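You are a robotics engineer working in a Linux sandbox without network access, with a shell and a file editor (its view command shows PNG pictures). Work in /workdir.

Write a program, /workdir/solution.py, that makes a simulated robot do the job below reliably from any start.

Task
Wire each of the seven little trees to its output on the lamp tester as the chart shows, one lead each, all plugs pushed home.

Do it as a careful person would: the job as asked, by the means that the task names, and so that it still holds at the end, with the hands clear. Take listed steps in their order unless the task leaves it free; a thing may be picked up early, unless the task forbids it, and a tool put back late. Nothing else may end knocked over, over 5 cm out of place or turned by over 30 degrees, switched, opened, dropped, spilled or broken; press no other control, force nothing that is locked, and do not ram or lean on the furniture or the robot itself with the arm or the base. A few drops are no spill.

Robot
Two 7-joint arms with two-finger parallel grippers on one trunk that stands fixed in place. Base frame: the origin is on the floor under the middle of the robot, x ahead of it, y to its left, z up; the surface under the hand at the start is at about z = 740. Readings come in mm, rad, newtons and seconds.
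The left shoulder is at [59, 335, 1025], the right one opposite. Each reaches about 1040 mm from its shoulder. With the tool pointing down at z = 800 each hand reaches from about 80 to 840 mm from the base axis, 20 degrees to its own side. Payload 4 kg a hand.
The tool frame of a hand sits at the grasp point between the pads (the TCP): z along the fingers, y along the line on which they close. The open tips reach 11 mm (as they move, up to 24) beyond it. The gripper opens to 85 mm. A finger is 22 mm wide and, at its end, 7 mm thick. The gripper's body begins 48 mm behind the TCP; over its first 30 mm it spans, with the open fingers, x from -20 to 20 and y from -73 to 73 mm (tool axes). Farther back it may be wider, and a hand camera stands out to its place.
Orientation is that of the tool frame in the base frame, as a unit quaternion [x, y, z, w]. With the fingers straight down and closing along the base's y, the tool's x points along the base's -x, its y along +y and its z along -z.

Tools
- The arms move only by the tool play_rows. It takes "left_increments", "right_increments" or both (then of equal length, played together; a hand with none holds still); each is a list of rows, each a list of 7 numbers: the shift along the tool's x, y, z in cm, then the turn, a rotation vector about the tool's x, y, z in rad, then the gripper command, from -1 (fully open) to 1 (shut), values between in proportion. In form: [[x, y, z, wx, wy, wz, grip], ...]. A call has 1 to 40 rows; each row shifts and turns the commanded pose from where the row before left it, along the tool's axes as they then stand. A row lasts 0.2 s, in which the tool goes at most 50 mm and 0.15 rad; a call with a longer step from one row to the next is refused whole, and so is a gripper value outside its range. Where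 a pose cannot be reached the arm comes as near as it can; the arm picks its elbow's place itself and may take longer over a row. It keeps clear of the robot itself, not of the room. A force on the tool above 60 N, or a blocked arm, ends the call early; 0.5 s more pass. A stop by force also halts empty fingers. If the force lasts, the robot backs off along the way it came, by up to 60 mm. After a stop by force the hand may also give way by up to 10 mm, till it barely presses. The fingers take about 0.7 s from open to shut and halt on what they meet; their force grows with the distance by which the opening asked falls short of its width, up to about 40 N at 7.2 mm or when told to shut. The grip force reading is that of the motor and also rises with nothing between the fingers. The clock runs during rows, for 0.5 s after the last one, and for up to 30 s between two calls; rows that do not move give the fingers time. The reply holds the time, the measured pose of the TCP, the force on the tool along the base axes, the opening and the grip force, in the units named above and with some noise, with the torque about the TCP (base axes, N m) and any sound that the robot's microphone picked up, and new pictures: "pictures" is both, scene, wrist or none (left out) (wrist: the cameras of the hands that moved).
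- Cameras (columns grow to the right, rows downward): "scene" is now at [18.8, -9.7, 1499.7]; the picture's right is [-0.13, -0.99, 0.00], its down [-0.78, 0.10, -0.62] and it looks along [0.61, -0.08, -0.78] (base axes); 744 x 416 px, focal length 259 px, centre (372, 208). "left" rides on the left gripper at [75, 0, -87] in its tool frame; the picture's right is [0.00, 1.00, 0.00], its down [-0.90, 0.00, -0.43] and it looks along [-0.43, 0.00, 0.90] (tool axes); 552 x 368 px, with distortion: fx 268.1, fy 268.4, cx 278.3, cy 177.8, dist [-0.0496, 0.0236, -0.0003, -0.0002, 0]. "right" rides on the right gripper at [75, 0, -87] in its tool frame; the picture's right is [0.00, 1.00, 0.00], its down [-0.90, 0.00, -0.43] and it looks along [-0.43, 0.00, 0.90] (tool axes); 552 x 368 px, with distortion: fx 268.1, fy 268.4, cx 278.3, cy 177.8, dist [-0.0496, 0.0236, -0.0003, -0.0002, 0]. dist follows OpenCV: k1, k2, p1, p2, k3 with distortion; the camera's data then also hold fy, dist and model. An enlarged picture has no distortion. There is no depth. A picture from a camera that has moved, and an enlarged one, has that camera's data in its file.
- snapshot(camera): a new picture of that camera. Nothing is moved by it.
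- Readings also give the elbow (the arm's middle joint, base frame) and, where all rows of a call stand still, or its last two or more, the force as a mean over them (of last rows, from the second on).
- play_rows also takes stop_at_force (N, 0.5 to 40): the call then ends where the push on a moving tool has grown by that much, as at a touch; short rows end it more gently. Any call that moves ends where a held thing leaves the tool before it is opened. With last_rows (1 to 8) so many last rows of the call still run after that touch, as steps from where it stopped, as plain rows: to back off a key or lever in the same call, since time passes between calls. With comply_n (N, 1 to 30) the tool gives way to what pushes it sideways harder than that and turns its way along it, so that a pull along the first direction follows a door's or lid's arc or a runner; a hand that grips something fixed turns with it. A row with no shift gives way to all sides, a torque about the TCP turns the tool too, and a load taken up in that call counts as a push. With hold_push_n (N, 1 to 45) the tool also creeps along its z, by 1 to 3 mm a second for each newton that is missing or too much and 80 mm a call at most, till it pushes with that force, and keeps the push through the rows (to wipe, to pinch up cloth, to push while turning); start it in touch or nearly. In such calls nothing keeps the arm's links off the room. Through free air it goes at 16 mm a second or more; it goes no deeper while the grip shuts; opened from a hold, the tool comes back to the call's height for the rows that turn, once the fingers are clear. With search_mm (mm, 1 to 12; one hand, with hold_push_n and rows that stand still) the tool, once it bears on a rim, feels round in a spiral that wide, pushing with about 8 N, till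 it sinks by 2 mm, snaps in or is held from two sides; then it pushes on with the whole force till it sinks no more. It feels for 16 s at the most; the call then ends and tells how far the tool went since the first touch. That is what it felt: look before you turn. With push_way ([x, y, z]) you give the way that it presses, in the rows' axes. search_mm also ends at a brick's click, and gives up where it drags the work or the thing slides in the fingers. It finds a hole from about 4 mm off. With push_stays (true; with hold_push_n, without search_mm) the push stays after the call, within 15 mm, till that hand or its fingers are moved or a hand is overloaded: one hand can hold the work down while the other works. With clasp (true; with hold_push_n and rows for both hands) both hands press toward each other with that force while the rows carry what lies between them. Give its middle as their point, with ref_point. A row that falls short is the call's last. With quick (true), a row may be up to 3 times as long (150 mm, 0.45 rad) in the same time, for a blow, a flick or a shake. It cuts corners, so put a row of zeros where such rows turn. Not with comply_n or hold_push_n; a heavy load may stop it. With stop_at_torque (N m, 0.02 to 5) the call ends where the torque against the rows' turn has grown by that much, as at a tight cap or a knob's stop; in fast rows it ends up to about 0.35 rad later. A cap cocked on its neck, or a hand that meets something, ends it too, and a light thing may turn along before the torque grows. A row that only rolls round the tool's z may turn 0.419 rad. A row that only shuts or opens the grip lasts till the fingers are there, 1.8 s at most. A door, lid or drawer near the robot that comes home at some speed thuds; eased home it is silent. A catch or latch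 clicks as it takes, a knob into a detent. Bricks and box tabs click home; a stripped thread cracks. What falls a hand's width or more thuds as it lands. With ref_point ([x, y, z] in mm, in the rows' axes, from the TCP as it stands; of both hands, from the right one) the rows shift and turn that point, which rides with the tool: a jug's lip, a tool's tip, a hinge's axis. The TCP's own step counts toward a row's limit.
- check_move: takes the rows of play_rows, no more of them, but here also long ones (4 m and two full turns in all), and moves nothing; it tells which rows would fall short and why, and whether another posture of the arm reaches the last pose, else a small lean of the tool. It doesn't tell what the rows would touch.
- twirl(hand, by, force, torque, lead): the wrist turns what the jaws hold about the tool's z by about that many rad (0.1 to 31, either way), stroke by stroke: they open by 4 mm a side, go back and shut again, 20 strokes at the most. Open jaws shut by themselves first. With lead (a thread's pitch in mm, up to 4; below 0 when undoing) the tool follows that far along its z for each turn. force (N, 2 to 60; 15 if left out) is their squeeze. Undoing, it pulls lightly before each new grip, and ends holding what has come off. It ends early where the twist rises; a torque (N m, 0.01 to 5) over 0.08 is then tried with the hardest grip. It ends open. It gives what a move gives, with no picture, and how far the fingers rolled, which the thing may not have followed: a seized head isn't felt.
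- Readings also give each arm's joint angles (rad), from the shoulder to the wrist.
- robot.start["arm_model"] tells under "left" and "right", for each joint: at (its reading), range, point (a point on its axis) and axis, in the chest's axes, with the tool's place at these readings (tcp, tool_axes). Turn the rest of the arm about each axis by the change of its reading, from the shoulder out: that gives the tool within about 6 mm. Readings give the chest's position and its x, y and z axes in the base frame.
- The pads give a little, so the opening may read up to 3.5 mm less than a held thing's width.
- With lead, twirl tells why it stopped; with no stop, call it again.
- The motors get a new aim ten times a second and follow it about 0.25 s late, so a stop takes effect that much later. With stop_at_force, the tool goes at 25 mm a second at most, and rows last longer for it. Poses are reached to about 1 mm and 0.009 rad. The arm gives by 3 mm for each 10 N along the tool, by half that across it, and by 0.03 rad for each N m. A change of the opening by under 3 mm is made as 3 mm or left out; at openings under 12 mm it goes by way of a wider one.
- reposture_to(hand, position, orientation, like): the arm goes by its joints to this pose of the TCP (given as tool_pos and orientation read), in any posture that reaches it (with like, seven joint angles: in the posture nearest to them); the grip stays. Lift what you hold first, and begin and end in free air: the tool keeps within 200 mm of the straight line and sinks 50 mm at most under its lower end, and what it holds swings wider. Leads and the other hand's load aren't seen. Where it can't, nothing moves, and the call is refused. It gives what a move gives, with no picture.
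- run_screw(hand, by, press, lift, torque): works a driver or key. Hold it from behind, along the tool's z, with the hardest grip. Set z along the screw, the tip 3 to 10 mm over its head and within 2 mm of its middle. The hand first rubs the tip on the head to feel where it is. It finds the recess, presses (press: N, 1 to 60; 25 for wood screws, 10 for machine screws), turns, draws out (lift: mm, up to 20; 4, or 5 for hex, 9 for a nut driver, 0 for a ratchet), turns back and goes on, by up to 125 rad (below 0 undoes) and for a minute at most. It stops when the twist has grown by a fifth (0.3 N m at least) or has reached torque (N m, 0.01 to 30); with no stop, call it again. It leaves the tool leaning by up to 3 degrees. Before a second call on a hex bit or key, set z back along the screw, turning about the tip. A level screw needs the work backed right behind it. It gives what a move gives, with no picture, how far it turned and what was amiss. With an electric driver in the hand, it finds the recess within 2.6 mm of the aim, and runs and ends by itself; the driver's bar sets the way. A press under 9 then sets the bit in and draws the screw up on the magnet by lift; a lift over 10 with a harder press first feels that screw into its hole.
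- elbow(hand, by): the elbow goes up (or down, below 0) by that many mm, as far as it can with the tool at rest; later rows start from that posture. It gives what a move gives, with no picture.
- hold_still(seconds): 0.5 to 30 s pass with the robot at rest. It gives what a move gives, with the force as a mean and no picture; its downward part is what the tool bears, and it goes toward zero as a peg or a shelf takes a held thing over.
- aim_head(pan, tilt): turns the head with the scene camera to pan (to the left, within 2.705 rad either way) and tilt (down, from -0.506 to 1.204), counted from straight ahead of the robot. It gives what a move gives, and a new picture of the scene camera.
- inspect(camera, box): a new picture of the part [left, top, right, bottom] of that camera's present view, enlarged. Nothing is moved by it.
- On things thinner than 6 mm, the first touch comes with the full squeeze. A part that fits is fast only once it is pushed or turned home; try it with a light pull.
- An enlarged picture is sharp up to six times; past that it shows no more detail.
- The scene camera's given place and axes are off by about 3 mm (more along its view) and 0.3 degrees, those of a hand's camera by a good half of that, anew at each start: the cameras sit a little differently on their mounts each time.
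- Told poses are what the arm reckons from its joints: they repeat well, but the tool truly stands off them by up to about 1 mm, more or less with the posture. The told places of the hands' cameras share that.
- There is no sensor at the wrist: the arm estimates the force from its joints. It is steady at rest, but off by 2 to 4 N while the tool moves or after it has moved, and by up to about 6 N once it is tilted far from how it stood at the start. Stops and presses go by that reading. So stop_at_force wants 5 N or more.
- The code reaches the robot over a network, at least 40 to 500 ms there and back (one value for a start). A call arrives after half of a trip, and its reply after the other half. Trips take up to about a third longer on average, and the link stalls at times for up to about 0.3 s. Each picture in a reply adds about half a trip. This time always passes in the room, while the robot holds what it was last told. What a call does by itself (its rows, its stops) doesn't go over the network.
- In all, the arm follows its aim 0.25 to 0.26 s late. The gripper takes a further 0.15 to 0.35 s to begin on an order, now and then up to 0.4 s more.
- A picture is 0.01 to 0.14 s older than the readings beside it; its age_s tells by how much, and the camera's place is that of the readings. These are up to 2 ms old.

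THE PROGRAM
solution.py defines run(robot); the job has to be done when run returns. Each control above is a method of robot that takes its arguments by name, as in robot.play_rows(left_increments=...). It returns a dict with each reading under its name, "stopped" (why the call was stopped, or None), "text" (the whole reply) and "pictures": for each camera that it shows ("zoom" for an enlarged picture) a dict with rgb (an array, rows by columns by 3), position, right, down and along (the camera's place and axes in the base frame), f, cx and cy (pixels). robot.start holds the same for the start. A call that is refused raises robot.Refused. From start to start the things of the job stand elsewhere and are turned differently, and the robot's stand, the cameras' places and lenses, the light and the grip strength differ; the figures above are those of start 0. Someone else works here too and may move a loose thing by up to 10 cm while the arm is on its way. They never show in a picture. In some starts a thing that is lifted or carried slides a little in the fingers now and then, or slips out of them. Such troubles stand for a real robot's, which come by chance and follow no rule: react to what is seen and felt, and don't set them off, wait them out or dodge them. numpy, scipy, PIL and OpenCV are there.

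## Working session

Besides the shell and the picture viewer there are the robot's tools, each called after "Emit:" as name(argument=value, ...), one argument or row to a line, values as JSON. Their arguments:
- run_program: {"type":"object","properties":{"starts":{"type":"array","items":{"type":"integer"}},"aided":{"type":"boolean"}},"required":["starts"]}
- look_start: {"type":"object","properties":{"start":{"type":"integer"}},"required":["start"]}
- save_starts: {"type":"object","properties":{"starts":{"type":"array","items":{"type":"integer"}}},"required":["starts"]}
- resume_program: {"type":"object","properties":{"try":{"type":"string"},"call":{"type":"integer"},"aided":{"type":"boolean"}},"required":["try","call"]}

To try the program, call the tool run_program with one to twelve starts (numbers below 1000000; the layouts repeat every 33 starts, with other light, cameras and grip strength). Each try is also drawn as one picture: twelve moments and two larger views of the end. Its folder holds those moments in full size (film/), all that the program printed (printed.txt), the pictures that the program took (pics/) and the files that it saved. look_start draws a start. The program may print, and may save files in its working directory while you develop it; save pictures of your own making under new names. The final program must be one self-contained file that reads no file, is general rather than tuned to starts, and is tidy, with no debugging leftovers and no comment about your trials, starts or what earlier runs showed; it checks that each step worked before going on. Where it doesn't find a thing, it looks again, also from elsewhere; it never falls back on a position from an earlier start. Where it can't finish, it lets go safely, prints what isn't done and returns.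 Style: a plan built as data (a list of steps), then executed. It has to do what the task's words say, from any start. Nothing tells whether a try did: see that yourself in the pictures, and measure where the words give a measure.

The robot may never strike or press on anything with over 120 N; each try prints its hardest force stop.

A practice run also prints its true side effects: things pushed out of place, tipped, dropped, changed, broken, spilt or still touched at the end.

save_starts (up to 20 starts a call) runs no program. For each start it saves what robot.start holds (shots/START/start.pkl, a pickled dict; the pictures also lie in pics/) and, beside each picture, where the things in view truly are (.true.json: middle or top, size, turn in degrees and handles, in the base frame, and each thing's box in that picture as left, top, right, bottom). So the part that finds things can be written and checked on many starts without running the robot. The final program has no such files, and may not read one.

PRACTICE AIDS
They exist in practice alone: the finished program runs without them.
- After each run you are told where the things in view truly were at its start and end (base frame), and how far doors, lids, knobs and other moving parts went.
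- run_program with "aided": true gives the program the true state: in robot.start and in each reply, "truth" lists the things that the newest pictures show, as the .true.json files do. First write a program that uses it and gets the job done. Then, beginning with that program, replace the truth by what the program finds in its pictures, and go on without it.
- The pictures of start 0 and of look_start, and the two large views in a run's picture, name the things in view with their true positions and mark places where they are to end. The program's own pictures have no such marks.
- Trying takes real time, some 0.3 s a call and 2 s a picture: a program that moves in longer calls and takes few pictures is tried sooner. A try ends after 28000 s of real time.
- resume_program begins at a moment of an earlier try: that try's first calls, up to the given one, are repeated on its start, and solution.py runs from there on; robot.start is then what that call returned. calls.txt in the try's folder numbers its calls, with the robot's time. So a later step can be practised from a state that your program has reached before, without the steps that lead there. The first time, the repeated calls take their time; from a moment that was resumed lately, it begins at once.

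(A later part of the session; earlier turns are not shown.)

```bash
cd /workdir; cat src/d_hands.py src/e_choices.py
```

```text
# ---------------------------------------------------------------- the hands

FINGERS_DOWN = np.diag([-1.0, 1.0, -1.0])

# Points on the outside of a hand that stands open for a plug, and of its camera, in the tool frame.
HULL = np.concatenate(
    [grid([-x, 0, x], [-y, 0, y], [z]) for z, x, y in (
        (24, 11, 17), (16, 11, 21), (3, 11, 22), (-10, 11, 23), (-18, 19, 33), (-27, 19, 42), (-33, 19, 45),
        (-39, 19, 49), (-45, 20, 52), (-55, 20, 58), (-66, 20, 64), (-90, 36, 45), (-130, 36, 45))]
    + [grid([55, 95], [-25, 25], [-70, -105])])


@dataclass(frozen=True)
class Pose:
    """A place of the tool. Its camera is behind it; lean rolls it about the way ahead."""
    place: np.ndarray
    yaw: float
    lean: float = 0.0
    pitch: float = 0.0

    @property
    def axes(self):
        return Rotation.from_euler("ZXY", [self.yaw, self.lean, self.pitch]).as_matrix() @ FINGERS_DOWN

    def moved(self, forward=0.0, left=0.0, up=0.0):
        return replace(self, place=self.place + forward * ahead(self.yaw) + left * leftward(self.yaw) + up * UP)

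    def drawn_back(self, distance):
        return replace(self, place=self.place - distance * self.axes[:, 2])

    def at(self, z):
        return replace(self, place=at_height(self.place, z))

    def hull(self):
        return self.place + HULL @ self.axes.T

    def clear_of(self, boxes, margin=3.0):
        return not any(box.holds(self.hull(), margin).any() for box in boxes)

    def steps_to(self, goal, stride):
        start, end = (np.array([*p.place, p.yaw, p.lean, p.pitch]) for p in (self, goal))
        change = end - start
        count = int(max(np.linalg.norm(change[:3]) / stride, np.linalg.norm(change[3:]) / 0.14)) + 1
        return [Pose(v[:3], *v[3:]) for v in np.linspace(start, end, count + 1)[1:]]


class Hand:
    """An arm with its gripper and camera."""

    def __init__(self, robot, name):
        self.robot, self.name = robot, name
        self.side = 1 if name == "left" else -1
        self.shoulder = np.array([59.0, 335.0 * self.side, 1025.0])
        self.home = Pose(np.array([395.0, 480.0 * self.side, 990.0]), self.side * np.pi / 2)
        self.reply = robot.start
        self.opening = self.width
        self.depth = GRASP_Z - PLUG_Z  # how far beyond the grasp point the held plug's axis lies
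        self.camera_shift = 0.0
        self.heard_snap = False

    def own_yaw(self, yaw):
        """The same yaw, counted within the range through which this wrist turns."""
        middle = 1.96 * self.side
        return middle + wrap(yaw - middle)

    def wrist(self, pose):
        """Where the wrist is in this pose, from the shoulder."""
        return pose.place - WRIST_TO_TOOL * pose.axes[:, 2] - self.shoulder

    def reaches(self, pose):
        return 258 < np.linalg.norm(self.wrist(pose)) < 722 and -0.42 < self.side * self.own_yaw(pose.yaw) < 4.3

    def ease(self, pose):
        """How far the arm is, in this pose, from having its upper arm upright, its wrist folded or its elbow straight."""
        wrist = self.wrist(pose)
        distance = np.linalg.norm(wrist)
        spread = (UPPER_ARM ** 2 + distance ** 2 - FOREARM ** 2) / (2 * UPPER_ARM * distance)
        rise = np.arcsin(wrist[2] / distance) + np.arccos(np.clip(spread, -1, 1))
        elbow = UPPER_ARM * (np.cos(rise) * ahead(np.arctan2(wrist[1], wrist[0])) + np.sin(rise) * UP)
        fold = np.arccos(np.clip((wrist - elbow) @ pose.axes[:, 2] / FOREARM, -1, 1))
        return min(np.pi / 2 - 0.1 - rise, 2.04 - fold, (720 - distance) / 200)

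    def hoisted(self, place, z=HOIST_Z):
        """The easiest pose at this height from which a lead hangs over a place.

        The hand faces the boxes as nearly as its wrist allows, since turning it later twists the cord.
        """
        x, y, _ = place - self.shoulder
        yaw = self.side * max(0.0, np.arctan2(self.side * y, x) - 0.2)
        poses = [Pose(at_height(place, z), yaw, pitch=pitch).moved(75 + 65 * pitch) for pitch in span(-0.7, 0, 0.05)]
        return max(poses, key=self.ease)

    @property
    def pose(self):
        axes = Rotation.from_quat(self.reply[f"{self.name}_orientation"]).as_matrix()
        yaw, lean, pitch = Rotation.from_matrix(axes @ FINGERS_DOWN).as_euler("ZXY")
        return Pose(np.array(self.reply[f"{self.name}_tool_pos"], float), self.own_yaw(yaw), lean, pitch)

    @property
    def width(self):
        return self.reply[f"{self.name}_grip_width"]

    @property
    def holds(self):
        return self.opening == SHUT and self.width > 0.8

    @property
    def holds_plug(self):
        return self.opening == SHUT and 12.3 < self.width < 15.0

    @property
    def camera(self):
        cam = self.reply["pictures"][self.name]
        return {**cam, "position": cam["position"] + self.camera_shift * np.asarray(cam["right"])}

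    def rows(self, goals, stride, rest):
        grip = 1 - 2 * min(self.opening, 85) / 85
        path = [self.pose]
        for goal in goals:
            path += path[-1].steps_to(replace(goal, yaw=self.own_yaw(goal.yaw)), stride)
        return [[*(a.axes.T @ (b.place - a.place) / 10).tolist(),
                 *Rotation.from_matrix(a.axes.T @ b.axes).as_rotvec().tolist(), grip]
                for a, b in zip(path, path[1:])] + [[0.0] * 6 + [grip]] * rest

    def play(self, rows, look=False, **options):
        """Play rows; returns why they were stopped, or None."""
        for first in range(0, len(rows), 40):
            pictures = "wrist" if look and first + 40 >= len(rows) else "none"
            self.reply = self.robot.play_rows(**{f"{self.name}_increments": rows[first:first + 40]},
                                              pictures=pictures, **options)
            self.heard_snap |= any("heard" in line and "snap" in line for line in self.reply["text"].splitlines())
            if self.reply["stopped"]:
                break
        return self.reply["stopped"]

    def move(self, *goals, stride=45.0, look=False, slack=2.0):
        """Go through free air by way of these poses, and make sure of arriving within slack."""
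        goal = goals[-1]
        stopped = self.play(self.rows(goals, stride, rest=2), look)
        if not stopped and np.linalg.norm(self.pose.place - goal.place) > slack:
            stopped = self.play(self.rows([goal], stride, rest=2), look)
        if stopped:
            raise Mishap(f"the {self.name} hand was stopped: {stopped}")
        if np.linalg.norm(self.pose.place - goal.place) > slack + 3 or np.linalg.norm(self.pose.axes - goal.axes) > 0.08:
            raise Mishap(f"the {self.name} hand fell short of its aim")

    def feel(self, *goals, force=6.0, stride=5.0):
        """Go slowly by way of these poses; returns whether a touch ended the move."""
        return bool(self.play(self.rows(goals, stride, rest=0), stop_at_force=force))

    def set_opening(self, opening):
        self.opening = opening
        self.play(self.rows([], 0, rest=2))

    def push(self, force, **options):
        """Push straight ahead with this force."""
        self.play(self.rows([], 0, rest=10), hold_push_n=force, push_way=[-1, 0, 0], **options)

    def park(self):
        """Rise along the fingers, clear of the trees, go out of the head camera's view and unwind the arm."""
        pose = self.pose
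        if np.linalg.norm(pose.place - self.home.place) > 10:
            if pose.place[2] < TREE_TOP + 30:
                out = pose.drawn_back(max(0.0, HOVER_Z - pose.place[2]))
                self.move(out, replace(out, place=at_height(out.place - [40, 0, 0], TREE_TOP + 45)), slack=15)
            self.move(self.home, slack=15)
        if abs(np.subtract(self.reply[f"{self.name}_joint angles"], HOME_POSTURE)).max() > 0.9:
            LOG("reposture", self.name, self.reply[f"{self.name}_joint angles"])
            self.reply = self.robot.reposture_to(
                hand=self.name, position=self.home.place.tolist(), like=HOME_POSTURE,
                orientation=Rotation.from_matrix(self.home.axes).as_quat().tolist())


class HeadError:
    """How the places that the head camera gives are off: by a shift, a stretch and a turn, learnt from the hands."""

    def __init__(self):
        self.terms, self.offsets = np.diag([0.3, 0.3, 150.0, 400.0]), np.zeros(4)

    @staticmethod
    def terms_at(place):
        x, y = place[0] - 500, place[1]
        return np.array([[1, 0, x, -y], [0, 1, y, x]])

    def learn(self, place, found):
        self.terms = np.r_[self.terms, self.terms_at(place)]
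        self.offsets = np.r_[self.offsets, (found - place)[:2]]

    def corrected(self, place):
        fit = np.linalg.lstsq(self.terms, self.offsets, rcond=None)[0]
        return place + [*self.terms_at(place) @ fit, 0]


def centre_camera(hand):
    """The fingers centre the plug that they hold: take the camera's sideways error from that."""
    pose = hand.pose
    x, y, z = pose.axes.T
    step = 0.25
    view = View([hand.camera], pose.place + hand.depth * z + 10 * x - 20 * y, -step * x, step * y, (220, 161))
    image = np.log(view.rgb.mean(2) + 25)
    mirrored = np.ascontiguousarray(image[:, 20:-20][:, ::-1])
    hand.camera_shift -= (cv2.matchTemplate(image, mirrored, cv2.TM_CCOEFF_NORMED).argmax() - 20) * step / 2


def find_socket(hand, socket, guess):
    """Where near guess the hand's camera sees this socket, by the empty rings of its box."""
    box = socket.box
    view = View.upright([hand.camera], guess, box.yaw, 24, 95, 0.5)
    rings = ring_map(view)
    empty = np.array([box.socket(k) - socket.place for k in range(box.count)
                      if k not in box.filled and abs(k - socket.index) * box.pitch < 80])
    shifts = grid(span(-14, 14, 0.5), span(-10, 10, 0.25)) @ np.array([ahead(box.yaw), leftward(box.yaw)])
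    scores = ring_scores(view, rings, guess + shifts[:, None] + empty).clip(0)
    best = (scores ** 2).sum(1).argmax()
    LOG("rings", scores[best], shifts[best])
    if scores[best].max() < 0.27:
        raise Mishap(f"{socket} is not where it was")
    return guess + shifts[best]


# ---------------------------------------------------------------- what to take, and how

@dataclass
class Scene:
    """What one look of the head camera showed."""
    boxes: list
    view: TableView
    plugs: list
    setbacks: list

    def seated(self, socket):
        return next(plug for plug in self.plugs if plug.socket == socket)

    @property
    def unused(self):
        return [plug for plug in self.plugs if not plug.begun]

    def other_plugs(self, *plugs):
        """All plugs but these, as level points with their radius."""
        return np.concatenate([np.zeros((0, 3))] + [
            np.c_[other.point(span(-22, 26, 4))[:, :2], [4, 4, 4] + [7] * 6 + [5, 2, 2, 2]]
            for other in self.plugs if other not in plugs])

    def other_cords(self, plug):
        """The cords of all other leads, as level points with their radius."""
        return np.concatenate([np.zeros((0, 3))] + [
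            cord_points(other.cord) for other in self.plugs if other not in (plug, plug.partner)])

    def other_leads(self, plug):
        return np.r_[self.other_plugs(plug), self.other_cords(plug)]

    @cached_property
    def edge_room(self):
        """A map of how far the table's edge, or a box, is from each point."""
        return ndimage.distance_transform_edt(np.pad(self.view.on_table, 1))[1:-1, 1:-1] * self.view.step

    def setbacks_near(self, place):
        """How often a try to take hold of something here has failed."""
        return sum(np.linalg.norm((place - other)[:2]) < 12 for other in self.setbacks)

    def depth(self, points):
        """How far points lie in front of the row of boxes."""
        return np.mean([box.place[0] for box in self.boxes]) - np.asarray(points)[..., 0]

    def beside_box(self, plug):
        """Whether a plug lies so far back that its cord may run round a box's corner, or under it."""
        return self.depth(plug.place) < 0


def cord_points(cord):
    points = np.concatenate([cord, (cord[1:] + cord[:-1]) / 2])
    return np.c_[points[:, :2], np.full(len(points), CORD_RADIUS)]


def distances(points, others):
    """How far each point is from the nearest of the others, seen from above."""
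    return cKDTree(others[:, :2]).query(points[..., :2])[0]


def room_for_fingers(others, place, yaw, opening):
    """The gap between fingers that come down here and the nearest of the other things."""
    beyond = abs(local(others, place, yaw)) - [FINGER_WIDTH / 2, opening / 2 + FINGER_THICKNESS]
    return np.min(beyond.max(1) - others[:, 2], initial=50.0)


@dataclass
class Grasp:
    """The fingers come down at landing along the plug, and from there slide to its body.

    In a shallow grasp their tips stay above the cords beside the plug. Near a box the hand leans away from it.
    Before it is lifted, the plug is drawn along the table by way_out, from under a cord or from beside a box.
    """
    hand: Hand
    plug: Plug
    landing: float
    opening: float
    shallow: bool
    lean: float
    way_out: np.ndarray = None
    fit_to_plug_in: bool = True
    cost: float = 0.0

    @property
    def dip(self):
        """How much lower the one finger ends than the middle between the tips."""
        return 14 * abs(np.sin(self.lean))

    @property
    def depth(self):
        height = max(self.dip + 1, (2 * CORD_RADIUS + 0.5) * self.shallow)
        return FINGER_TIPS - (PLUG_RADIUS - height) / np.cos(self.lean)

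    def pose(self, along):
        return Pose(self.plug.point(along), self.plug.yaw, self.lean).drawn_back(self.depth)


def plan_grasp(scene, plug, hand):
    """How this hand can take a loose plug without catching another cord; None if it cannot.

    A begun lead was laid down last, so the cords that cross it run under it.
    """
    plugs = scene.other_plugs(plug)
    things = np.r_[scene.other_leads(plug), cord_points(plug.cord[12:])]
    along, across = local(things, plug.place, plug.yaw).T
    crossings = along[abs(across) < 5]

    def crossed(low, high):
        return bool(((crossings > low) & (crossings < high)).any())

    def possible(pose):
        return (hand.reaches(pose) and hand.reaches(replace(pose, lean=0.0).at(HOVER_Z))
                and pose.clear_of(scene.boxes))

    setbacks = scene.setbacks_near(plug.place)
    options = []
    for landing, opening, usable, cost in ((GRIP_AT, OPEN, not crossed(-26, 8), 0),
                                           (-36, PINCH, not crossed(-50, -12), 25),
                                           (41, 3, not crossed(12, 55), 30)):
        room = room_for_fingers(plugs, plug.point(landing), plug.yaw, opening)
        shallow = room_for_fingers(things, plug.point(landing), plug.yaw, opening) < 1.5
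        if (usable or plug.begun) and room > -1 and setbacks < 2:
            leaning = (Grasp(hand, plug, landing, opening, shallow, lean) for lean in (0, -0.1, 0.1, -0.2, 0.2, -0.3, 0.3))
            grasp = next((g for g in leaning if possible(g.pose(landing)) and possible(g.pose(GRIP_AT))), None)
            if grasp:
                if scene.beside_box(plug):
                    grasp.way_out = (scene.depth(plug.place) - 70) * ahead(0)
                elif landing <= GRIP_AT and crossed(-14, 32) and not plug.begun:
                    grasp.way_out = -28 * ahead(plug.yaw)
                grasp.fit_to_plug_in = abs(grasp.lean) < 0.25 and not crossed(-15, 15)
                grasp.cost = (cost + 40 * shallow + 15 * max(0.0, 3 - room) + 100 * abs(grasp.lean)
                              + 50 * (setbacks + plug.doubtful + crossed(-30, 32)))
                options.append(grasp)
    return min(options, key=lambda grasp: grasp.cost, default=None)


def seated_pose(place, yaw, lean, depth=GRASP_Z - PLUG_Z):
    """The pose of a hand whose plug, held so deep, is home in a socket at this place."""
    return Pose(place - (BODY_END - GRIP_AT) * ahead(yaw), yaw, lean).drawn_back(depth)


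def plan_lean(hand, socket, filled):
    """The least lean with which this hand reaches a socket between the plugs; None if there is none."""
    box = socket.box
    neighbours = np.array([box.socket(k) - BODY_END * ahead(box.yaw) for k in filled if k != socket.index])
    for lean in -hand.side * span(0, 0.75, 0.05):
        pose = seated_pose(socket.place, box.yaw, lean)
        if hand.reaches(pose.moved(PUSH_RESERVE)):
            gaps = np.linalg.norm(pose.hull()[:, None] - neighbours.reshape(-1, 3), axis=2)
            return lean if np.all(gaps > PLUG_RADIUS + 4) else None
    return None


def best_hand(hands, thing):
    """The hand that reaches a plug, a socket or a box most easily."""
    return min(hands, key=lambda hand: np.linalg.norm(thing.place - hand.shoulder))


def free_spots(scene, lead, anchor):
    """Where on the table a plug may lie, its cord running to anchor: (places, yaws, how crowded)."""
    places = grid(scene.depth(np.zeros(3)) - span(70, 230, 10), span(-510, 510, 15), [PLUG_Z])
    ways = (places - anchor) * [1, 1, 0]
    axes = places[:, None] + span(-45, 30, 15)[:, None] * (ways / np.linalg.norm(ways, axis=1)[:, None])[:, None]
    crowding = (4 * (60 - distances(axes, scene.other_plugs(*lead)).min(1)).clip(0)
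                + 2 * (35 - distances(axes, scene.other_cords(lead[0])).min(1)).clip(0)
                + 8 * (55 - scene.view.sample(scene.edge_room, axes).min(1)).clip(0))
    return places, np.arctan2(ways[:, 1], ways[:, 0]), crowding + (abs(places[:, 1]) - 450).clip(0)


def can_take_at(scene, hand, pose):
    return (hand.reaches(pose) and hand.reaches(pose.at(HOVER_Z)) and pose.clear_of(scene.boxes, 15)
            and 0.3 < hand.side * hand.own_yaw(pose.yaw) < 3.5)


def touchdown(landing):
    """Where a hanging plug starts down from, to slide and roll to this landing as its cord is laid."""
    return replace(landing, place=landing.moved(TRAIL_SLIDE).place - TRAIL_ROLL * ahead(0))


def choose_landing(scene, grasp, socket):
    """Where a hoisted lead's lower plug is best set down, to be taken later: (cost, pose); None if nowhere."""
    hand, anchor = grasp.hand, socket.place - 75 * ahead(socket.box.yaw)
    places, yaws, costs = free_spots(scene, (grasp.plug, grasp.plug.partner), anchor)
    slack = LAID_LENGTH - np.linalg.norm(places - anchor, axis=1)
    costs += 1.2 * slack + 3 * (abs(scene.depth(places) - 135) - 15).clip(0)
    for k in np.argsort(costs):
        pose = Pose(at_height(places[k], GRASP_Z), yaws[k])
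        if slack[k] > 0 and can_take_at(scene, hand, pose) and hand.ease(hand.hoisted(touchdown(pose).place)) > 0:
            return costs[k], pose
    return None


def loop_between(*sockets):
    """About where the cord of a lead between two sockets will lie: on half an ellipse."""
    first, second = (seated_plug(socket).point(CONE_END) for socket in sockets)
    half = (first - second) / 2
    depth = np.sqrt(max(0.0, 2 * ((CORD_LENGTH + 15) / np.pi) ** 2 - half @ half))
    turns = np.linspace(0, np.pi, 50)[:, None]
    return second + half + np.cos(turns) * half - np.sin(turns) * [depth, 0, 0]


def choose_lead(scene, hands, connections):
    """The best unused lead for the first of these pairs of sockets; None if none can be taken.

    Returns the grasp of one plug and the landing of the other. Each finished lead covers a part
    of the table, so the choice leaves for every later pair a lead with a plug in the open.
    A lead whose far end is not in sight, and may lie on a box, goes first.
    """
    leads = []
    for plug in scene.unused:
        if not any(plug in lead for lead in leads):
            leads.append([plug, plug.partner] if plug.partner else [plug])
    grasps = [[grasp for plug in lead for hand in hands if (grasp := plan_grasp(scene, plug, hand))] for lead in leads]
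    loops = [loop_between(*pair)[:, :2] for pair in connections]

    def trouble(grasp, turn):
        body = grasp.plug.point(span(-25, 15, 10))[:, None, :2]
        gap = min((np.linalg.norm(body - loop, axis=2).min() for loop in loops[:turn]), default=np.inf)
        return (grasp.cost + 400 * np.exp(-(gap / 22) ** 2) + 100 * (not grasp.fit_to_plug_in)
                + 250 * (grasp.hand is not best_hand(hands, connections[turn][1])))

    troubles = np.array([[min([500] + [trouble(grasp, turn) for grasp in ways]) + 400 * (len(lead) == 1)
                          for lead, ways in zip(leads, grasps)] for turn in range(len(connections))])
    socket, options = connections[0][0], []
    for k, ways in enumerate(grasps):
        later = np.delete(troubles[1:], k, axis=1)
        for grasp in ways:
            lean = plan_lean(grasp.hand, socket, socket.box.filled)
            landing = lean is not None and choose_landing(scene, grasp, socket)
            if landing:
                cost = trouble(grasp, 0) + landing[0] + 200 * abs(lean) + 0.1 * scene.depth(grasp.plug.place)
                options.append((cost + later[linear_sum_assignment(later)].sum(), grasp, landing[1]))
    return min(options, key=lambda option: option[0])[1:] if options else None


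def choose_grasp(scene, hands, plug, socket):
    """The best grasp of this plug that is fit for plugging it into the socket; None if there is none."""
    options = []
    for hand in hands:
        grasp, lean = plan_grasp(scene, plug, hand), plan_lean(hand, socket, socket.box.filled)
        if grasp and grasp.fit_to_plug_in and lean is not None:
            options.append((grasp.cost + 60 * abs(lean) + 20 * abs(hand.own_yaw(plug.yaw)), grasp))
    return min(options, key=lambda option: option[0])[1] if options else None


def choose_spot(scene, grasp):
    """A free spot on the table, away from where a grasped plug lay.

    An unused lead may lie under others, so its plug is not taken back over them.
    """
    plug = grasp.plug
    anchor = plug.cord[-1] if plug.begun else plug.cord[len(plug.cord) // 3]
    places, yaws, costs = free_spots(scene, (plug,), anchor)
    travel = np.linalg.norm(places - plug.place, axis=1)
    costs += 0.3 * travel + 1000 * (travel < 50)
    if plug.begun:
        slack = LAID_LENGTH - np.linalg.norm(places - anchor, axis=1)
        costs += 0.5 * slack + 1000 * (slack < 0)
    else:
        costs += 3 * (-local(places, plug.place, plug.yaw)[:, 0]).clip(0)
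    for k in np.argsort(costs):
        pose = Pose(at_height(places[k], GRASP_Z), yaws[k])
        if can_take_at(scene, grasp.hand, pose):
            return pose
    raise Mishap("there is no free spot on the table")


@dataclass
class Pull:
    """A hand pinches a plug's cord at the first of these poses, and takes it through the others."""
    cost: float
    plug: Plug
    way: list
    hand: Hand = None


def pinches(scene, plug, first, last):
    """Where the fingers have room on a part of a plug's cord: (cost, length of cord up to there, pose along it)."""
    cord, others = plug.cord, scene.other_leads(plug)
    apart = others[distances(others, cord_points(cord)) > 3]  # the rest may be traces of this same cord
    for k in range(int(first / CORD_STRIDE), min(int(last / CORD_STRIDE), len(cord) - 2)):
        way = cord[k + 2] - cord[k - 2]
        pose = Pose(at_height(cord[k], GRASP_Z), np.arctan2(way[1], way[0]))
        if room_for_fingers(apart, pose.place, pose.yaw, PINCH) > -1:
            room = room_for_fingers(others, pose.place, pose.yaw, PINCH)
            yield 4 * max(0.0, 5 - room) + 40 * scene.setbacks_near(pose.place), k * CORD_STRIDE, pose


def best_pull(scene, hands, pulls):
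    """The cheapest of these pulls that a hand can make, with its fingers either way round."""
    options = [Pull(pull.cost + abs(hand.own_yaw(pull.way[0].yaw + turn)), pull.plug,
                    [replace(pose, yaw=pose.yaw + turn) for pose in pull.way], hand)
               for pull in pulls for hand in hands for turn in (0, np.pi)]
    for pull in sorted(options, key=lambda option: option.cost):
        hand, poses = pull.hand, [pull.way[0].at(HOVER_Z), *pull.way]
        if (np.ptp([hand.own_yaw(pose.yaw) for pose in poses]) < 3.6
                and all(hand.reaches(pose) and pose.clear_of(scene.boxes, 1) for pose in poses)):
            return pull
    raise Mishap("no cord can be pinched")


def trailing(plug, leader, length):
    """Where a plug lies once its cord is held at leader, that far from it."""
    way = at_height(plug.place - leader, 0)
    return Plug(plug.place - way * max(0.0, 1 - length / np.linalg.norm(way)), np.arctan2(way[1], way[0]))


def tugs(scene, plug):
    """The pulls that draw a plug by its cord into the open, away from other leads and from the boxes."""
    others = scene.other_leads(plug)
    for cost, length, start in pinches(scene, plug, 28, 250):
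        for swerve in span(-1, 1, 0.5):
            drawn = plug
            for travel in span(20, 160, 20):
                end = replace(start, yaw=start.yaw + swerve).moved(travel, up=8)
                drawn = trailing(drawn, end.place, length - CONE_END)
                if not drawn.lies_as(plug, 40) and 60 < scene.depth(end.place) < 245:
                    body = drawn.point(span(CONE_END, PIN_END, 10))
                    room = min(distances(body, others).min(), scene.view.sample(scene.edge_room, body).min() - 35)
                    yield Pull(cost + length / 8 + travel / 14 + 16 * abs(swerve) + 3 * max(0.0, 25 - room),
                               plug, [start, end])


def loose_end(begun):
    """A stand-in for a begun lead's unseen plug, at the end of as much of its cord as is known."""
    way = begun.cord[-1] - begun.cord[-3:][0]
    yaw = np.arctan2(way[1], way[0])
    return Plug(begun.cord[-1] - CONE_END * ahead(yaw), yaw, partner=begun, cord=begun.cord[::-1])


def swings(scene, begun, side):
    """The pulls that fetch up a begun lead's plug from over the table's edge, and lay its cord to this side."""
    front = Pose(begun.point(CONE_END), begun.yaw).moved(-100)
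    for cost, length, start in pinches(scene, begun, 150, 330):
        top = front.moved(up=min(0.7 * length, 170) + FINGER_TIPS)
        aside = side * np.sqrt((0.9 * length) ** 2 - 100 ** 2)
        way = [start, replace(top, yaw=begun.yaw + np.pi),
               *(replace(pose, yaw=side * np.pi / 2)
                 for pose in (top.moved(left=0.3 * aside, up=-15), front.moved(left=aside).at(GRASP_Z + 4)))]
        yield Pull(cost - length / 7, begun, way)
```

```bash
cd /workdir; cat src/f_job.py; cat src/z_debug.py
```

```text
# ---------------------------------------------------------------- the work

class Bench:
    """The robot at the bench, with what it knows of the things there."""

    def __init__(self, robot):
        self.robot = robot
        self.hands = [Hand(robot, "left"), Hand(robot, "right")]
        self.head = self.middle = self.boxes = self.scene = None
        self.connections, self.setbacks = [], []
        self.head_angles, self.head_error = cycle(HEAD_ANGLES), HeadError()

    # ---- looking

    def zoom(self, depths, heights, widths):
        """An enlarged head picture of a region, given from the middle of the row of boxes."""
        points = np.array([self.middle + [x, y, z] for x, z in zip(depths, heights) for y in widths])
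        pixels = project(self.head, points).clip(0, self.head["rgb"].shape[1::-1])
        box = [int(v) for v in (*pixels.min(0), *pixels.max(0))]
        return self.robot.inspect(camera="scene", box=box)["pictures"]["zoom"]

    def table_pictures(self):
        return [self.zoom((-300, 100), (TABLE, TABLE + 70), widths) for widths in ((-20, 560), (-560, 20))]

    def turn_head(self):
        """Look at the table from the next of some angles."""
        pan, tilt = next(self.head_angles)
        self.head = self.robot.aim_head(pan=pan, tilt=tilt)["pictures"]["scene"]

    def find_things(self):
        """Find the boxes, and read from the chart which output belongs to which tree's socket."""
        for hand in self.hands:
            hand.opening = OPEN
            hand.park()
        for _ in HEAD_ANGLES:
            self.turn_head()
            view = View.level([self.head], TROUGH_TOP * UP, 0.0, (350, 950), (-700, 700), 4.0)
            red, green, blue = np.moveaxis(view.rgb, -1, 0)
            lawn = view.place(*np.nonzero((green > 2 * blue) & (green > 1.15 * red) & (green > 50)))
            if len(lawn) < 100:
                continue
            self.middle = np.array([np.percentile(lawn[:, 0], 5), np.percentile(lawn[:, 1], [2, 98]).mean(), 0])
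            cams = self.table_pictures()
            self.boxes = find_boxes(cams, self.middle)
            chart = read_chart(self.zoom((130, 330), (TABLE + 20, TABLE + 390), (-300, 300)))
            if self.boxes and chart:
                tester, *troughs = self.boxes
                trees = [Socket(box, k) for box in troughs for k in range(box.count)]
                unlike = [[np.linalg.norm(ring_colour(cams, tree) - colour) for colour, _ in chart] for tree in trees]
                self.connections = [(Socket(tester, chart[c][1] - 1), trees[t])
                                    for t, c in zip(*linear_sum_assignment(unlike))]
                self.connections.sort(key=self.turn_of)
                return
        raise Mishap("the boxes and the chart were not found")

    def turn_of(self, connection):
        """Each hand fills its farthest output first, while there is room to lean over the nearer ones."""
        output, tree = connection
        side = best_hand(self.hands, tree).side
        return -side, side * output.place[1]

    def survey(self):
        """With the hands out of the way, see where the boxes and all leads are now."""
        for hand in self.hands:
            hand.park()
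        cams = self.table_pictures()
        for box in self.boxes:
            if not follow_box(cams, box):
                raise Mishap(f"the {box.name} is not to be seen")
            box.filled = {k for k in box.filled if not looks_empty(cams, Socket(box, k))}
            box.snapped &= box.filled
        view = TableView.level(cams, at_height(self.middle, PLUG_Z), 0.0,
                               (-LEADS_DEPTH, 120), (-LEADS_HALF_WIDTH, LEADS_HALF_WIDTH)).mapped(self.boxes)
        seated = [seated_plug(Socket(box, k)) for box in self.boxes for k in sorted(box.filled)]
        shown = [slide_to_height(plug.place, view.eye, PLUG_Z) for plug in seated]
        plugs = seated + [plug for plug in view.plugs()
                          if all(np.linalg.norm(plug.place - place) > 18 for place in shown)]
        plugs = pair_plugs(view, plugs, self.connections, self.scene.plugs if self.scene else [])
        self.scene = Scene(self.boxes, view, plugs, self.setbacks)
        return self.scene

    def hover(self, hand, place, yaw):
        """Look at the table from above a place."""
        above = Pose(at_height(place, HOVER_Z), yaw).moved(-25)
        while not above.clear_of(self.boxes, 8):
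            above = above.moved(up=12)
        hand.move(above.at(max(above.place[2], TREE_TOP + 35)), above, look=True)
        view = TableView.level([hand.camera], at_height(place, PLUG_Z), yaw, (-75, 50), (-60, 60), 0.5)
        return view.mapped(self.boxes)

    # ---- handling plugs and cords

    def take(self, grasp):
        """Take a loose plug by its body and lift it."""
        hand, seen = grasp.hand, grasp.plug
        self.setbacks.append(seen.place)
        hand.opening = grasp.opening
        expected = Plug(self.head_error.corrected(seen.place), seen.yaw)
        near = [plug for plug in self.hover(hand, expected.place, seen.yaw).plugs() if plug.lies_as(expected, 14)]
        if not near:
            raise Mishap("the plug is not where it was")
        grasp = replace(grasp, plug=min(near, key=lambda plug: np.linalg.norm(plug.place - expected.place)))
        LOG("hover", (grasp.plug.place - expected.place)[:2], wrap(grasp.plug.yaw - seen.yaw), grasp.plug.doubtful)
        self.head_error.learn(seen.place, grasp.plug.place)

        landing = grasp.pose(grasp.landing)
        hand.move(landing.drawn_back(hand.pose.place[2] - GRASP_Z - 10), landing.drawn_back(16))
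        hand.feel(landing.drawn_back(-9))
        height = (hand.pose.drawn_back(-FINGER_TIPS).place[2] - grasp.dip) - TABLE
        LOG("touch", height, grasp.shallow)
        if height > 3 * CORD_RADIUS:
            raise Mishap("the fingers came down on something")
        on_cord = height > CORD_RADIUS + 0.3
        grasp.shallow |= on_cord
        landing, grip = (grasp.pose(along).moved(up=np.clip(height - 2 * CORD_RADIUS * on_cord, -1.2, 1.2))
                         for along in (grasp.landing, GRIP_AT))
        hand.move(landing)
        if grasp.landing != GRIP_AT:
            hand.set_opening(OPEN)
            if hand.feel(grip, force=8):
                raise Mishap("the fingers could not slide to the plug")
        hand.set_opening(SHUT)
        if not hand.holds_plug:
            raise Mishap("the fingers did not close on the plug alone")
        hand.depth = grasp.depth
        if grasp.way_out is not None:
            grip = replace(grip, place=grip.place + grasp.way_out + UP)
            if hand.feel(grip, force=10):
                raise Mishap("the lead is caught")
            SNAP(hand, "out")
        hand.move(grip.drawn_back(CARRY_Z - GRASP_Z), stride=15)
        if not hand.holds_plug:
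            raise Mishap("the plug slipped")
        self.setbacks.pop()

    def draw_out(self, hand, landing):
        """Hoist a lead from under the others, and trail its lower plug on the table to the landing."""
        start, down = hand.pose, touchdown(landing)
        tops = [hand.hoisted(place) for place in np.linspace(start.place, down.place, 9)]
        if hand.feel(next(top for top in tops if hand.ease(top) > 0), force=9, stride=14):
            self.setbacks.append(start.place)
            hand.move(start, stride=28)
            raise Mishap("the lead is caught or has slipped")
        SNAP(hand, "top")
        hand.move(tops[-1], stride=8, slack=40)
        SNAP(hand, "over")
        hand.move(hand.hoisted(down.moved(-TRAIL_LENGTH).place, TRAIL_Z), stride=11, slack=40)
        SNAP(hand, "trail")

    def carry(self, hand, goal):
        """Carry a plug to a pose, passing well in front of the boxes."""
        start, end = hand.pose, replace(goal.at(CARRY_Z), yaw=hand.own_yaw(goal.yaw))
        for back in span(0, 160, 20):
            way = [replace(pose, place=pose.place - [back * share, 0, 0])
                   for pose, share in ((start, 1.0), (end, 0.5))] + [end]
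            path = [step for a, b in zip([start] + way, way) for step in a.steps_to(b, 20)]
            if all(step.clear_of(self.boxes, 0) and step.moved(25).clear_of(self.boxes, 0) for step in path[1:]):
                break
        hand.move(*way, stride=28, slack=5)
        SNAP(hand, "carried")
        hand.move(goal, stride=12, look=True)
        if not hand.holds_plug:
            raise Mishap("the plug slipped")

    def plug_in(self, hand, socket):
        """Push the plug in this hand home into a socket, and let go of it."""
        yaw, lean = socket.box.yaw, plan_lean(hand, socket, socket.box.filled)
        guess = self.head_error.corrected(socket.place)
        self.carry(hand, seated_pose(guess, yaw, lean, hand.depth).moved(-42))
        centre_camera(hand)
        place = find_socket(hand, socket, guess)
        self.head_error.learn(socket.place, place)
        home = seated_pose(place, yaw, lean, hand.depth)
        hand.move(home.moved(-30), home.moved(BODY_END - PIN_END - 4), stride=8)
        hand.heard_snap = False
        hand.push(30, search_mm=5)
        LOG("push", hand.heard_snap, local(hand.pose.place, home.place, yaw), hand.pose.place[2] - home.place[2], "lean", lean, "cam", hand.camera_shift)
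        if not hand.heard_snap and local(hand.pose.place, home.place, yaw)[0] < -7:
            hand.move(hand.pose.moved(-30), stride=8)
            raise Mishap(f"the pin did not find {socket}")
        socket.box.filled.add(socket.index)
        hand.set_opening(OPEN)
        hand.move(seated_pose(place, yaw, lean).moved(BEHIND_PLUG - GRIP_AT), stride=10)
        self.press(hand, socket)

    def press(self, hand, socket):
        """With the fingers as a fork round the cord, press on the back of a plug till it is home."""
        start = hand.pose
        hand.set_opening(FORK)
        touched = hand.feel(start.moved(36), stride=2.5)
        if touched:
            hand.push(25 if hand.heard_snap else 45)
            LOG("press", hand.heard_snap, local(hand.pose.place, start.place, start.yaw), hand.reply[hand.name + "_force"])
            if not hand.heard_snap:
                hand.feel(hand.pose.moved(6), force=10, stride=1)
                LOG("press2", hand.heard_snap, local(hand.pose.place, start.place, start.yaw), hand.reply[hand.name + "_force"])
            hand.play(hand.rows([hand.pose.moved(-12)], 6, rest=0))
        hand.set_opening(OPEN)
        if not (touched and hand.heard_snap):
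            raise Mishap("the plug has not snapped home")
        socket.box.snapped.add(socket.index)

    def pull(self, pulls):
        """Make the best of these pulls at a cord."""
        pull = best_pull(self.scene, self.hands, pulls)
        hand, start, cord = pull.hand, pull.way[0], pull.plug.cord
        LOG("pull", hand.name, *[(p.place.round().tolist(), round(p.yaw, 1)) for p in pull.way])
        self.setbacks.append(start.place)
        hand.opening = PINCH
        expected = self.head_error.corrected(start.place)
        view = self.hover(hand, expected, start.yaw)
        piece = cord[np.linalg.norm(cord - at_height(start.place, CORD_Z), axis=1) < 22]
        across = span(-6, 6, 0.5)
        shifts = expected - start.place + across[:, None] * leftward(start.yaw)
        cover = view.sample(blur(view.cords, 3), slide_to_height(piece + shifts[:, None], view.eye, PLUG_Z)).mean(1)
        best = (cover - 0.02 * abs(across)).argmax()
        if cover[best] < 0.35:
            raise Mishap("the cord is not where it was")
        start = replace(start, place=start.place + shifts[best])
        hand.move(start.at(hand.pose.place[2] - 10), start.moved(up=20))
        hand.feel(start.moved(up=-3))
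        hand.move(hand.pose.moved(up=0.7))
        hand.set_opening(SHUT)
        LOG("pinch", hand.width, hand.pose.place, cover[best])
        if not hand.holds or hand.width > 2 * CORD_RADIUS + 0.5:
            raise Mishap("the fingers did not close on one cord")
        if hand.feel(start.moved(up=4), *pull.way[1:], force=8, stride=8):
            raise Mishap("the cord is caught or has slipped")
        hand.set_opening(PINCH)

    def let_go(self):
        """Bring the hands to rest, with what they held laid on the table."""
        for hand in self.hands:
            if hand.holds and hand.pose.place[2] > GRASP_Z + 8:
                low = replace(hand.pose, lean=0.0, pitch=0.0).at(CARRY_Z)
                while not low.at(GRASP_Z).clear_of(self.boxes, 45):
                    low = replace(low, place=low.place - [15, 0, 0])
                hand.play(hand.rows([low, low.at(GRASP_Z + 25)], 20, rest=0))
                hand.feel(low.at(GRASP_Z))
            if hand.opening == SHUT:
                hand.set_opening(OPEN)
            try:
                hand.park()
            except Mishap:
                hand.robot.hold_still(seconds=0.5)

    # ---- the steps of the plan

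    def steady(self, box):
        """Push a light box gently against the rail behind it, so that it does not give way to the plugs."""
        hand = best_hand(self.hands, box)
        hand.opening = WIDE
        face = Pose(at_height(self.head_error.corrected(box.place), box.top - 22), 0.0, pitch=-0.25).drawn_back(11)
        before = face.moved(-32 - WIDE / 2 * abs(np.tan(box.yaw)))
        hand.move(before.at(TREE_TOP + 45), before)
        box.steady = hand.feel(face.moved(35), force=14, stride=3)
        LOG("steady", box.name, box.steady, hand.pose.place - face.place, hand.reply[hand.name + "_force"])
        hand.move(hand.pose.moved(-25))

    def press_home(self, socket):
        """Come down behind a plug that sits in its socket, and press it the rest of the way."""
        hand = best_hand(self.hands, socket)
        lean = plan_lean(hand, socket, socket.box.filled)
        if lean is None:
            raise Mishap(f"no hand reaches {socket}")
        behind = seated_pose(self.head_error.corrected(socket.place), socket.box.yaw, lean).moved(BEHIND_PLUG - GRIP_AT)
        hand.opening, hand.heard_snap = OPEN, False
        hand.move(behind.drawn_back(70).at(TREE_TOP + 45), behind.drawn_back(70), behind.drawn_back(25))
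        if hand.feel(behind, force=8):
            raise Mishap("the fingers came down on something")
        self.press(hand, socket)

    def begin_lead(self, socket, mate):
        """Plug in the first end of an unused lead; if that can't be taken as it lies, move it first."""
        for plug in filter(self.scene.beside_box, self.scene.unused):
            grasp = plan_grasp(self.scene, plug, best_hand(self.hands, plug))
            if grasp:
                return self.shift(grasp)
        later = [pair for pair in self.connections if socket not in pair and not any(end.filled for end in pair)]
        choice = choose_lead(self.scene, self.hands, [(socket, mate)] + later)
        if choice is None:
            return self.uncover(best_hand(self.hands, mate))
        grasp, landing = choice
        if not grasp.fit_to_plug_in:
            return self.shift(grasp)
        LOG("first", socket, grasp.hand.name, grasp.plug.place, grasp.plug.yaw, grasp.landing, grasp.lean, grasp.cost, "to", landing.place, landing.yaw)
        self.take(grasp)
        self.draw_out(grasp.hand, landing)
        self.plug_in(grasp.hand, socket)

    def uncover(self, hand):
        """Tug a plug of an unused lead out into the open, for this hand."""
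        plugs = self.scene.unused
        if not plugs:
            self.turn_head()
            raise Mishap("no unused lead is to be seen")
        handy = [plug for plug in plugs if hand.side * np.sin(plug.yaw) > 0] or plugs
        self.pull(tug for plug in handy for tug in tugs(self.scene, plug))

    def finish_lead(self, socket, begun):
        """Plug in the loose end of a begun lead; if that can't be taken as it lies, lay it down anew."""
        hand, plug = best_hand(self.hands, socket), begun.partner
        grasp = plug and choose_grasp(self.scene, self.hands, plug, socket)
        if plug: LOG("second", socket, plug.place, plug.yaw, plug.sureness, grasp and (grasp.hand.name, grasp.landing, grasp.lean, round(grasp.cost)))
        if grasp and plug.sureness > 6:
            self.take(grasp)
            return self.plug_in(grasp.hand, socket)
        grasp = plug and plug.sureness > 6 and plan_grasp(self.scene, plug, hand)
        if grasp:
            return self.shift(grasp)
        if not plug and self.scene.depth(begun.cord[-1]) > 230:
            return self.pull(swings(self.scene, begun, hand.side))
        self.pull(tugs(self.scene, plug or loose_end(begun)))

    def shift(self, grasp):
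        """Take a plug and lay it down in the open."""
        hand, spot = grasp.hand, choose_spot(self.scene, grasp)
        LOG("shift", grasp.plug.place, hand.name, spot.place)
        self.take(grasp)
        spot = spot.at(PLUG_Z + hand.depth)
        self.carry(hand, spot.moved(up=22))
        hand.feel(spot)
        hand.set_opening(OPEN)


@dataclass
class Steady:
    """A step: set a box against the rail."""
    box: Box
    tries: int = 0

    @property
    def done(self):
        return self.box.steady or len(self.box.snapped) == self.box.count

    def work(self, bench):
        bench.steady(self.box)

    def __str__(self):
        return f"set the {self.box.name} against the rail"


@dataclass
class Fill:
    """A step: push a plug home into socket; its lead's other plug belongs in mate."""
    socket: Socket
    mate: Socket
    tries: int = 0

    @property
    def done(self):
        return self.socket.snapped

    def work(self, bench):
        if self.socket.filled:
            bench.press_home(self.socket)
        elif self.mate.filled:
            bench.finish_lead(self.socket, bench.scene.seated(self.mate))
        else:
            bench.begin_lead(self.socket, self.mate)

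    def __str__(self):
        return f"push a plug home into {self.socket}"


def make_plan(bench):
    """First the boxes, then two steps for each tree: its output, and the tree itself."""
    return [Steady(box) for box in bench.boxes] + [
        step for output, tree in bench.connections for step in (Fill(output, tree), Fill(tree, output))]


def succeeds(bench, name, action):
    """Whether an action went through; after one that did not, the hands are brought to rest."""
    try:
        action(bench)
    except (Mishap, bench.robot.Refused) as trouble:
        print(f"{name}: {trouble}")
        bench.let_go()
        return False
    return True


def carry_out(bench, plan):
    """Look, and work at the first step that is not done. One that fails too often waits for the next round."""
    while any(succeeds(bench, "look at the table", Bench.survey) or bench.turn_head() for _ in HEAD_ANGLES):
        step = min((step for step in plan if not step.done), key=lambda step: step.tries // TRIES, default=None)
        if step is None or step.tries == TRIES * ROUNDS:
            return
        step.tries += 1
        succeeds(bench, step, step.work)


def run(robot):
    bench = Bench(robot)
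    try:
        bench.find_things()
    except (Mishap, robot.Refused) as trouble:
        print(f"Nothing is wired: {trouble}")
        return
    plan = make_plan(bench)
    carry_out(bench, plan)
    bench.let_go()
    undone = [step for step in plan if not step.done]
    for step in undone:
        print(f"Not done: {step}")
    if not undone:
        print("All seven trees are wired.")


# ======== development only
import pickle, time, traceback
np.set_printoptions(precision=2, suppress=True, linewidth=170)
_STATE = {"n": 0, "t": 0.0, "s": 0}
def LOG(*a):
    with open("log.txt", "a") as f:
        print(f"#{_STATE['n']} {_STATE['t']:.0f}s", *[round(float(v), 2) if isinstance(v, (float, np.floating)) else v for v in a], file=f)
_print = print
def print(*a, **k):
    if "file" not in k:
        LOG("!!", *a)
        _STATE["s"] += 1
        if _STATE["s"] > 3 and "All seven" not in a[0]: return
        a = (f"#{_STATE['n']}",) + tuple(str(v).replace("push a plug home into socket", "").replace(" of the", "")[:110] for v in a)
    _print(*a, **k)

class _Spy:
    def __init__(s, robot):
        s.robot, s.start, s.Refused = robot, robot.start, robot.Refused
    def __getattr__(s, name):
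        def call(**k):
            r = getattr(s.robot, name)(**k)
            _STATE["n"] += 1
            _STATE["t"] = r.get("t", _STATE["t"])
            if name == "play_rows":
                h = "left" if "left_increments" in k else "right"
                extra = [l for l in r["text"].split("\n") if not l.startswith(("left_", "right_", "chest", "head", "t:", "left joints", "right joints", "stops so", "stopped"))]
                with open("moves.txt", "a") as f:
                    _print(_STATE["n"], r["t"], h[0], len(k[h + "_increments"]), r[h + "_tool_pos"], r[h + "_force"], r[h + "_grip_width"], np.round(r[h + "_joint angles"], 1).tolist(), (r["stopped"] or "").split("; the commanded")[0], *extra, file=f)
            return r
        return call

def _draw(view, plugs):
    im = np.ascontiguousarray(np.clip(view.rgb, 0, 255).astype(np.uint8))
    cols = [(255,0,0),(0,0,255),(255,0,255),(255,140,0),(0,200,255),(255,255,0),(140,0,200),(255,255,255)] * 4
    px = lambda p: tuple(int(round(v)) for v in view.pixel(slide_to_height(p, view.eye, PLUG_Z)[:2])[::-1])
    done, n = set(), 0
    for k, p in enumerate(plugs):
        if p.cord is not None and id(p) not in done:
            done.add(id(p.partner)); cv2.polylines(im, [np.int32([px(q) for q in p.cord])], False, cols[n], 1, cv2.LINE_AA); n += 1
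        cv2.line(im, px(p.point(0.)), px(p.point(34.)), (255,60,60), 1, cv2.LINE_AA); cv2.circle(im, px(p.place), 2, (0,255,0), -1)
        if not p.socket: cv2.putText(im, "%.0f" % p.sureness, px(p.point(20.) + [14, 10, 0]), 0, .4, (0,0,120), 1, cv2.LINE_AA)
    return im

_survey, _pictures = Bench.survey, Bench.table_pictures
def _table_pictures(self):
    self.cams = _pictures(self)
    return self.cams
def _survey2(self):
    t = time.process_time()
    scene = _survey(self)
    im = _draw(scene.view, scene.plugs)
    cv2.putText(im, "#%d" % _STATE["n"], (5, 25), 0, .8, (255, 0, 0), 2)
    cv2.imwrite("sv%03d.jpg" % _STATE["n"], im[:, :, ::-1])
    pickle.dump(dict(cams=self.cams, boxes=[dict(vars(b)) for b in self.boxes], middle=self.middle, head=self.head,
                     wired=[[(self.boxes.index(s.box), s.index) for s in w] for w in self.connections],
                     hands=[(0, h.camera_shift) for h in self.hands], err=vars(self.head_error)), open("sv%03d.pkl" % _STATE["n"], "wb"))
    LOG("survey", len(scene.plugs), *[(b.place[:2].round(1).tolist(), round(float(np.degrees(b.yaw)), 1)) for b in self.boxes], "rings", max(RINGS, default=0)); RINGS.clear()
    return scene
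Bench.survey, Bench.table_pictures = _survey2, _table_pictures

_run, _plan = run, make_plan
def SNAP(hand, name):
    if SNAPS:
        for _ in range(SNAPS if name in ("top", "over") else 1):
            hand.robot.inspect(camera="scene", box=[250, 110, 560, 310] if hand.side < 0 else [184, 110, 494, 310]); LOG("snap", name, _STATE["t"], hand.pose.place, hand.pose.pitch)
def make_plan(bench):
    plan = _plan(bench)
    LOG("plan", [s.socket.index + 1 for s in plan[3::2]])
    return plan[:STEPS]
def run(robot):
    try:
        _run(_Spy(robot))
    except Exception:
        LOG(traceback.format_exc()); _print(traceback.format_exc()[-600:])

RESUME = None
_find = Bench.find_things
def _find2(self):
    if RESUME is None:
        return _find(self)
    import base64, zlib
    d = pickle.loads(zlib.decompress(base64.b64decode(RESUME)))
    self.middle, self.head, self.boxes = d["middle"], {**d["head"], "rgb": np.zeros((416, 744, 3))}, new_boxes()
    for bx, v in zip(self.boxes, d["boxes"]): vars(bx).update(v); bx.looks = np.float32(bx.looks)
    self.connections = sorted((tuple(Socket(self.boxes[i], k) for i, k in sorted(w)) for w in d["wired"]), key=self.turn_of)
    vars(self.head_error).update(d["err"]); next(self.head_angles)
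    for h, (_, cs) in zip(self.hands, d["hands"]): h.camera_shift, h.opening = cs, OPEN
Bench.find_things = _find2
```

```bash
cd /workdir; cat tmp/ed.py tmp/sum.py tmp/land.py tmp/fn.sh; ls runs | tail -30; ls tmp
```

```text
class Ed:
    def __init__(s,name): s.p='/workdir/src/'+name; s.s=open(s.p).read()
    def r(s,a,b):
        assert s.s.count(a)==1,(s.s.count(a),a); s.s=s.s.replace(a,b); return s
    def between(s,a,b,new):
        i=s.s.index(a); j=s.s.index(b,i) if b else len(s.s); s.s=s.s[:i]+new+s.s[j:]; return s
    def w(s): open(s.p,'w').write(s.s)
import sys,re,glob,numpy as np
# sum.py run-prefix : one-line digests
for d in sorted(sum((glob.glob('/workdir/runs/'+a+'*') for a in sys.argv[1:]),[])):
    L=open(d+'/log.txt').read().splitlines(); out=[]; land=None
    nums=lambda s:[float(v) for v in re.findall(r'-?\d+\.?\d*(?:e-?\d+)?',s)]
    for l in L:
        m=re.match(r'#(\d+) (\d+)s (\S+) ?(.*)',l)
        if not m: out.append('\n   TB '+l[:100]); continue
        n,t,k,r=m.groups()
        if k=='first': land=nums(r.split(' to ')[1]); g=nums(r.split('[')[1].split(' to ')[0]); out.append('| #%s o%s%s'%(n,r.split()[1],'' if g[-1]<1 else '(c%d)'%g[-1]))
        elif k=='second':
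            v=nums(r.split('[')[1])
            if land: out.append('L(%d,%d,%.1f)'%(v[0]-land[0],v[1]-land[1],v[3]-land[3])); land=None
            if v[4]<25: out.append('sure%d'%v[4])
            if 'None' in r: out.append('NOGRASP')
            elif v[-1]>0: out.append('c%d'%v[-1])
        elif k=='push':
            v=nums(r.split('[')[1]); ok='True' in r
            if not ok or abs(v[1])>1.5 or v[0]>9 or v[0]<0: out.append('%s%s(%.0f,%.0f)'%('P2' if r.startswith('2') else 'P','' if ok else 'F',v[0],v[1]))
        elif k=='hover':
            v=nums(r)
            if np.hypot(*v[:2])>4.5: out.append('hov(%.0f,%.0f)'%tuple(v[:2]))
        elif k=='touch':
            if abs(nums(r)[0])>1: out.append('touch%.0f'%nums(r)[0])
        elif k=='steady': out.append('S%s%s%.0f'%(r[0],'' if 'True' in r else 'F',nums(r.split('[')[1])[0]))
        elif k=='!!': out.append('!!#%s %s'%(n,r.split(': ')[-1][:60]) if 'Not done' not in r else 'X')
        elif k=='press':
            if 'True' not in r: out.append('prF#%s'%n)
        elif k in('reposture','press2','pull','shift','pinch'): out.append('%s#%s'%(k,n))
    print(d.split('/')[-1],L[-1].split()[1],' '.join(out),'\n')
import sys,re,glob,numpy as np
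nums=lambda s:[float(v) for v in re.findall(r'-?\d+\.?\d*(?:e-?\d+)?',s)]
rows=[]
for d in sorted(sum((glob.glob('/workdir/runs/'+a+'*') for a in sys.argv[1:]),[])):
    land=None
    M={int(l.split()[0]):l for l in open(d+'/moves.txt')}
    for l in open(d+'/log.txt'):
        m=re.match(r'#(\d+) (\d+)s (\S+) ?(.*)',l)
        if not m: continue
        n,t,k,r=m.groups()
        if k=='survey': v=nums(r); face=v[1]; ty=v[2]
        if k=='!!': land=None
        if k=='first':
            land=nums(r.split(' to ')[1]); g=nums(r.split('[')[1].split(' to ')[0]); o=int(r.split()[1]); side=1 if 'left' in r else -1; n0=int(n)
        elif k=='second' and land:
            v=nums(r.split('[')[1])
            tops=[nums(M[i].split('[')[1]) for i in range(n0,int(n)) if i in M and nums(M[i].split('[')[1])[2]>1100]
            oy=ty+38*(4-o)
            rows.append((d.split('start')[1],o,side,face,face-g[0],side*(g[1]-oy),face-land[0],side*(land[1]-oy),face-tops[-2][0],face-v[0],side*(v[1]-oy),side*v[3],side*land[1]))
            land=None
rows.sort(key=lambda r:r[6]-r[9])
if __name__=='__main__':
    print('start o side face | from depth,y | plan depth,y | hand depth | got depth,y,yaw | abs y')
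    for r in rows[:6]+rows[6:-24:6]+rows[-24:]: print('%7s %d %2d %d | %4d %4d | %4d %4d | %4d | %4d %4d %.2f | %d'%r)
    A=np.array([r[1:] for r in rows],float); print(len(A))
    names='o side face fd fy pd py hd gd gy yaw ay'.split()
    e=A[:,5]-A[:,8]
    for i,nm in enumerate(names): print(nm,'%.2f'%np.corrcoef(A[:,i],e)[0,1],end='; ')
    print('travel y %.2f'%np.corrcoef(A[:,6]-A[:,4],e)[0,1],'travel x %.2f'%np.corrcoef(A[:,5]-A[:,3],e)[0,1])
mv_ () 
{ 
    awk -v a=$2 -v b=$3 '$1>=a && $1<=b' runs/$1/moves.txt | sed -E 's/ \[(-?[0-9.]+, ){6}-?[0-9.]+\]//; s/stopped in row ([0-9]+) \((left|right) hand\): the force on the tool changed by as much as was asked/T\1/; s/, /,/g' | cut -c1-${4:-200}
}
021_start9
022_start9
023_start9
024_start9
025_start9
026_start9
027_start9
028_start1
028_start10
028_start11
028_start18
028_start5
028_start7
028_start8
028_start9
029_start8
030_start1026
030_start173
030_start237
030_start33014
030_start3304
030_start332
030_start413
030_start660019
030_start675
030_start99
030_start99016
030_start9912
031_start1026
032_start1026
cam.py
core.py
draw.py
e1.py
e2.py
e20.py
e21.py
e3.py
e30.py
e31.py
e32.py
ed.py
fn.sh
g.py
land.py
land.txt
lib.py
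m.png
m3.py
mk.sh
mock.py
mont.py
mont2.py
o.png
off.py
pp.py
show.py
src_v1
src_v2
src_v3
src_v4
sum.py
sv.py
t1.py
t10.py
t11.py
t12.py
t13.py
t14.py
t15.py
t2.py
t20.py
t21.py
t3.py
t4.py
t5.py
t6.py
t7.py
t8.py
t9.py
test_posture.py
v.py
```

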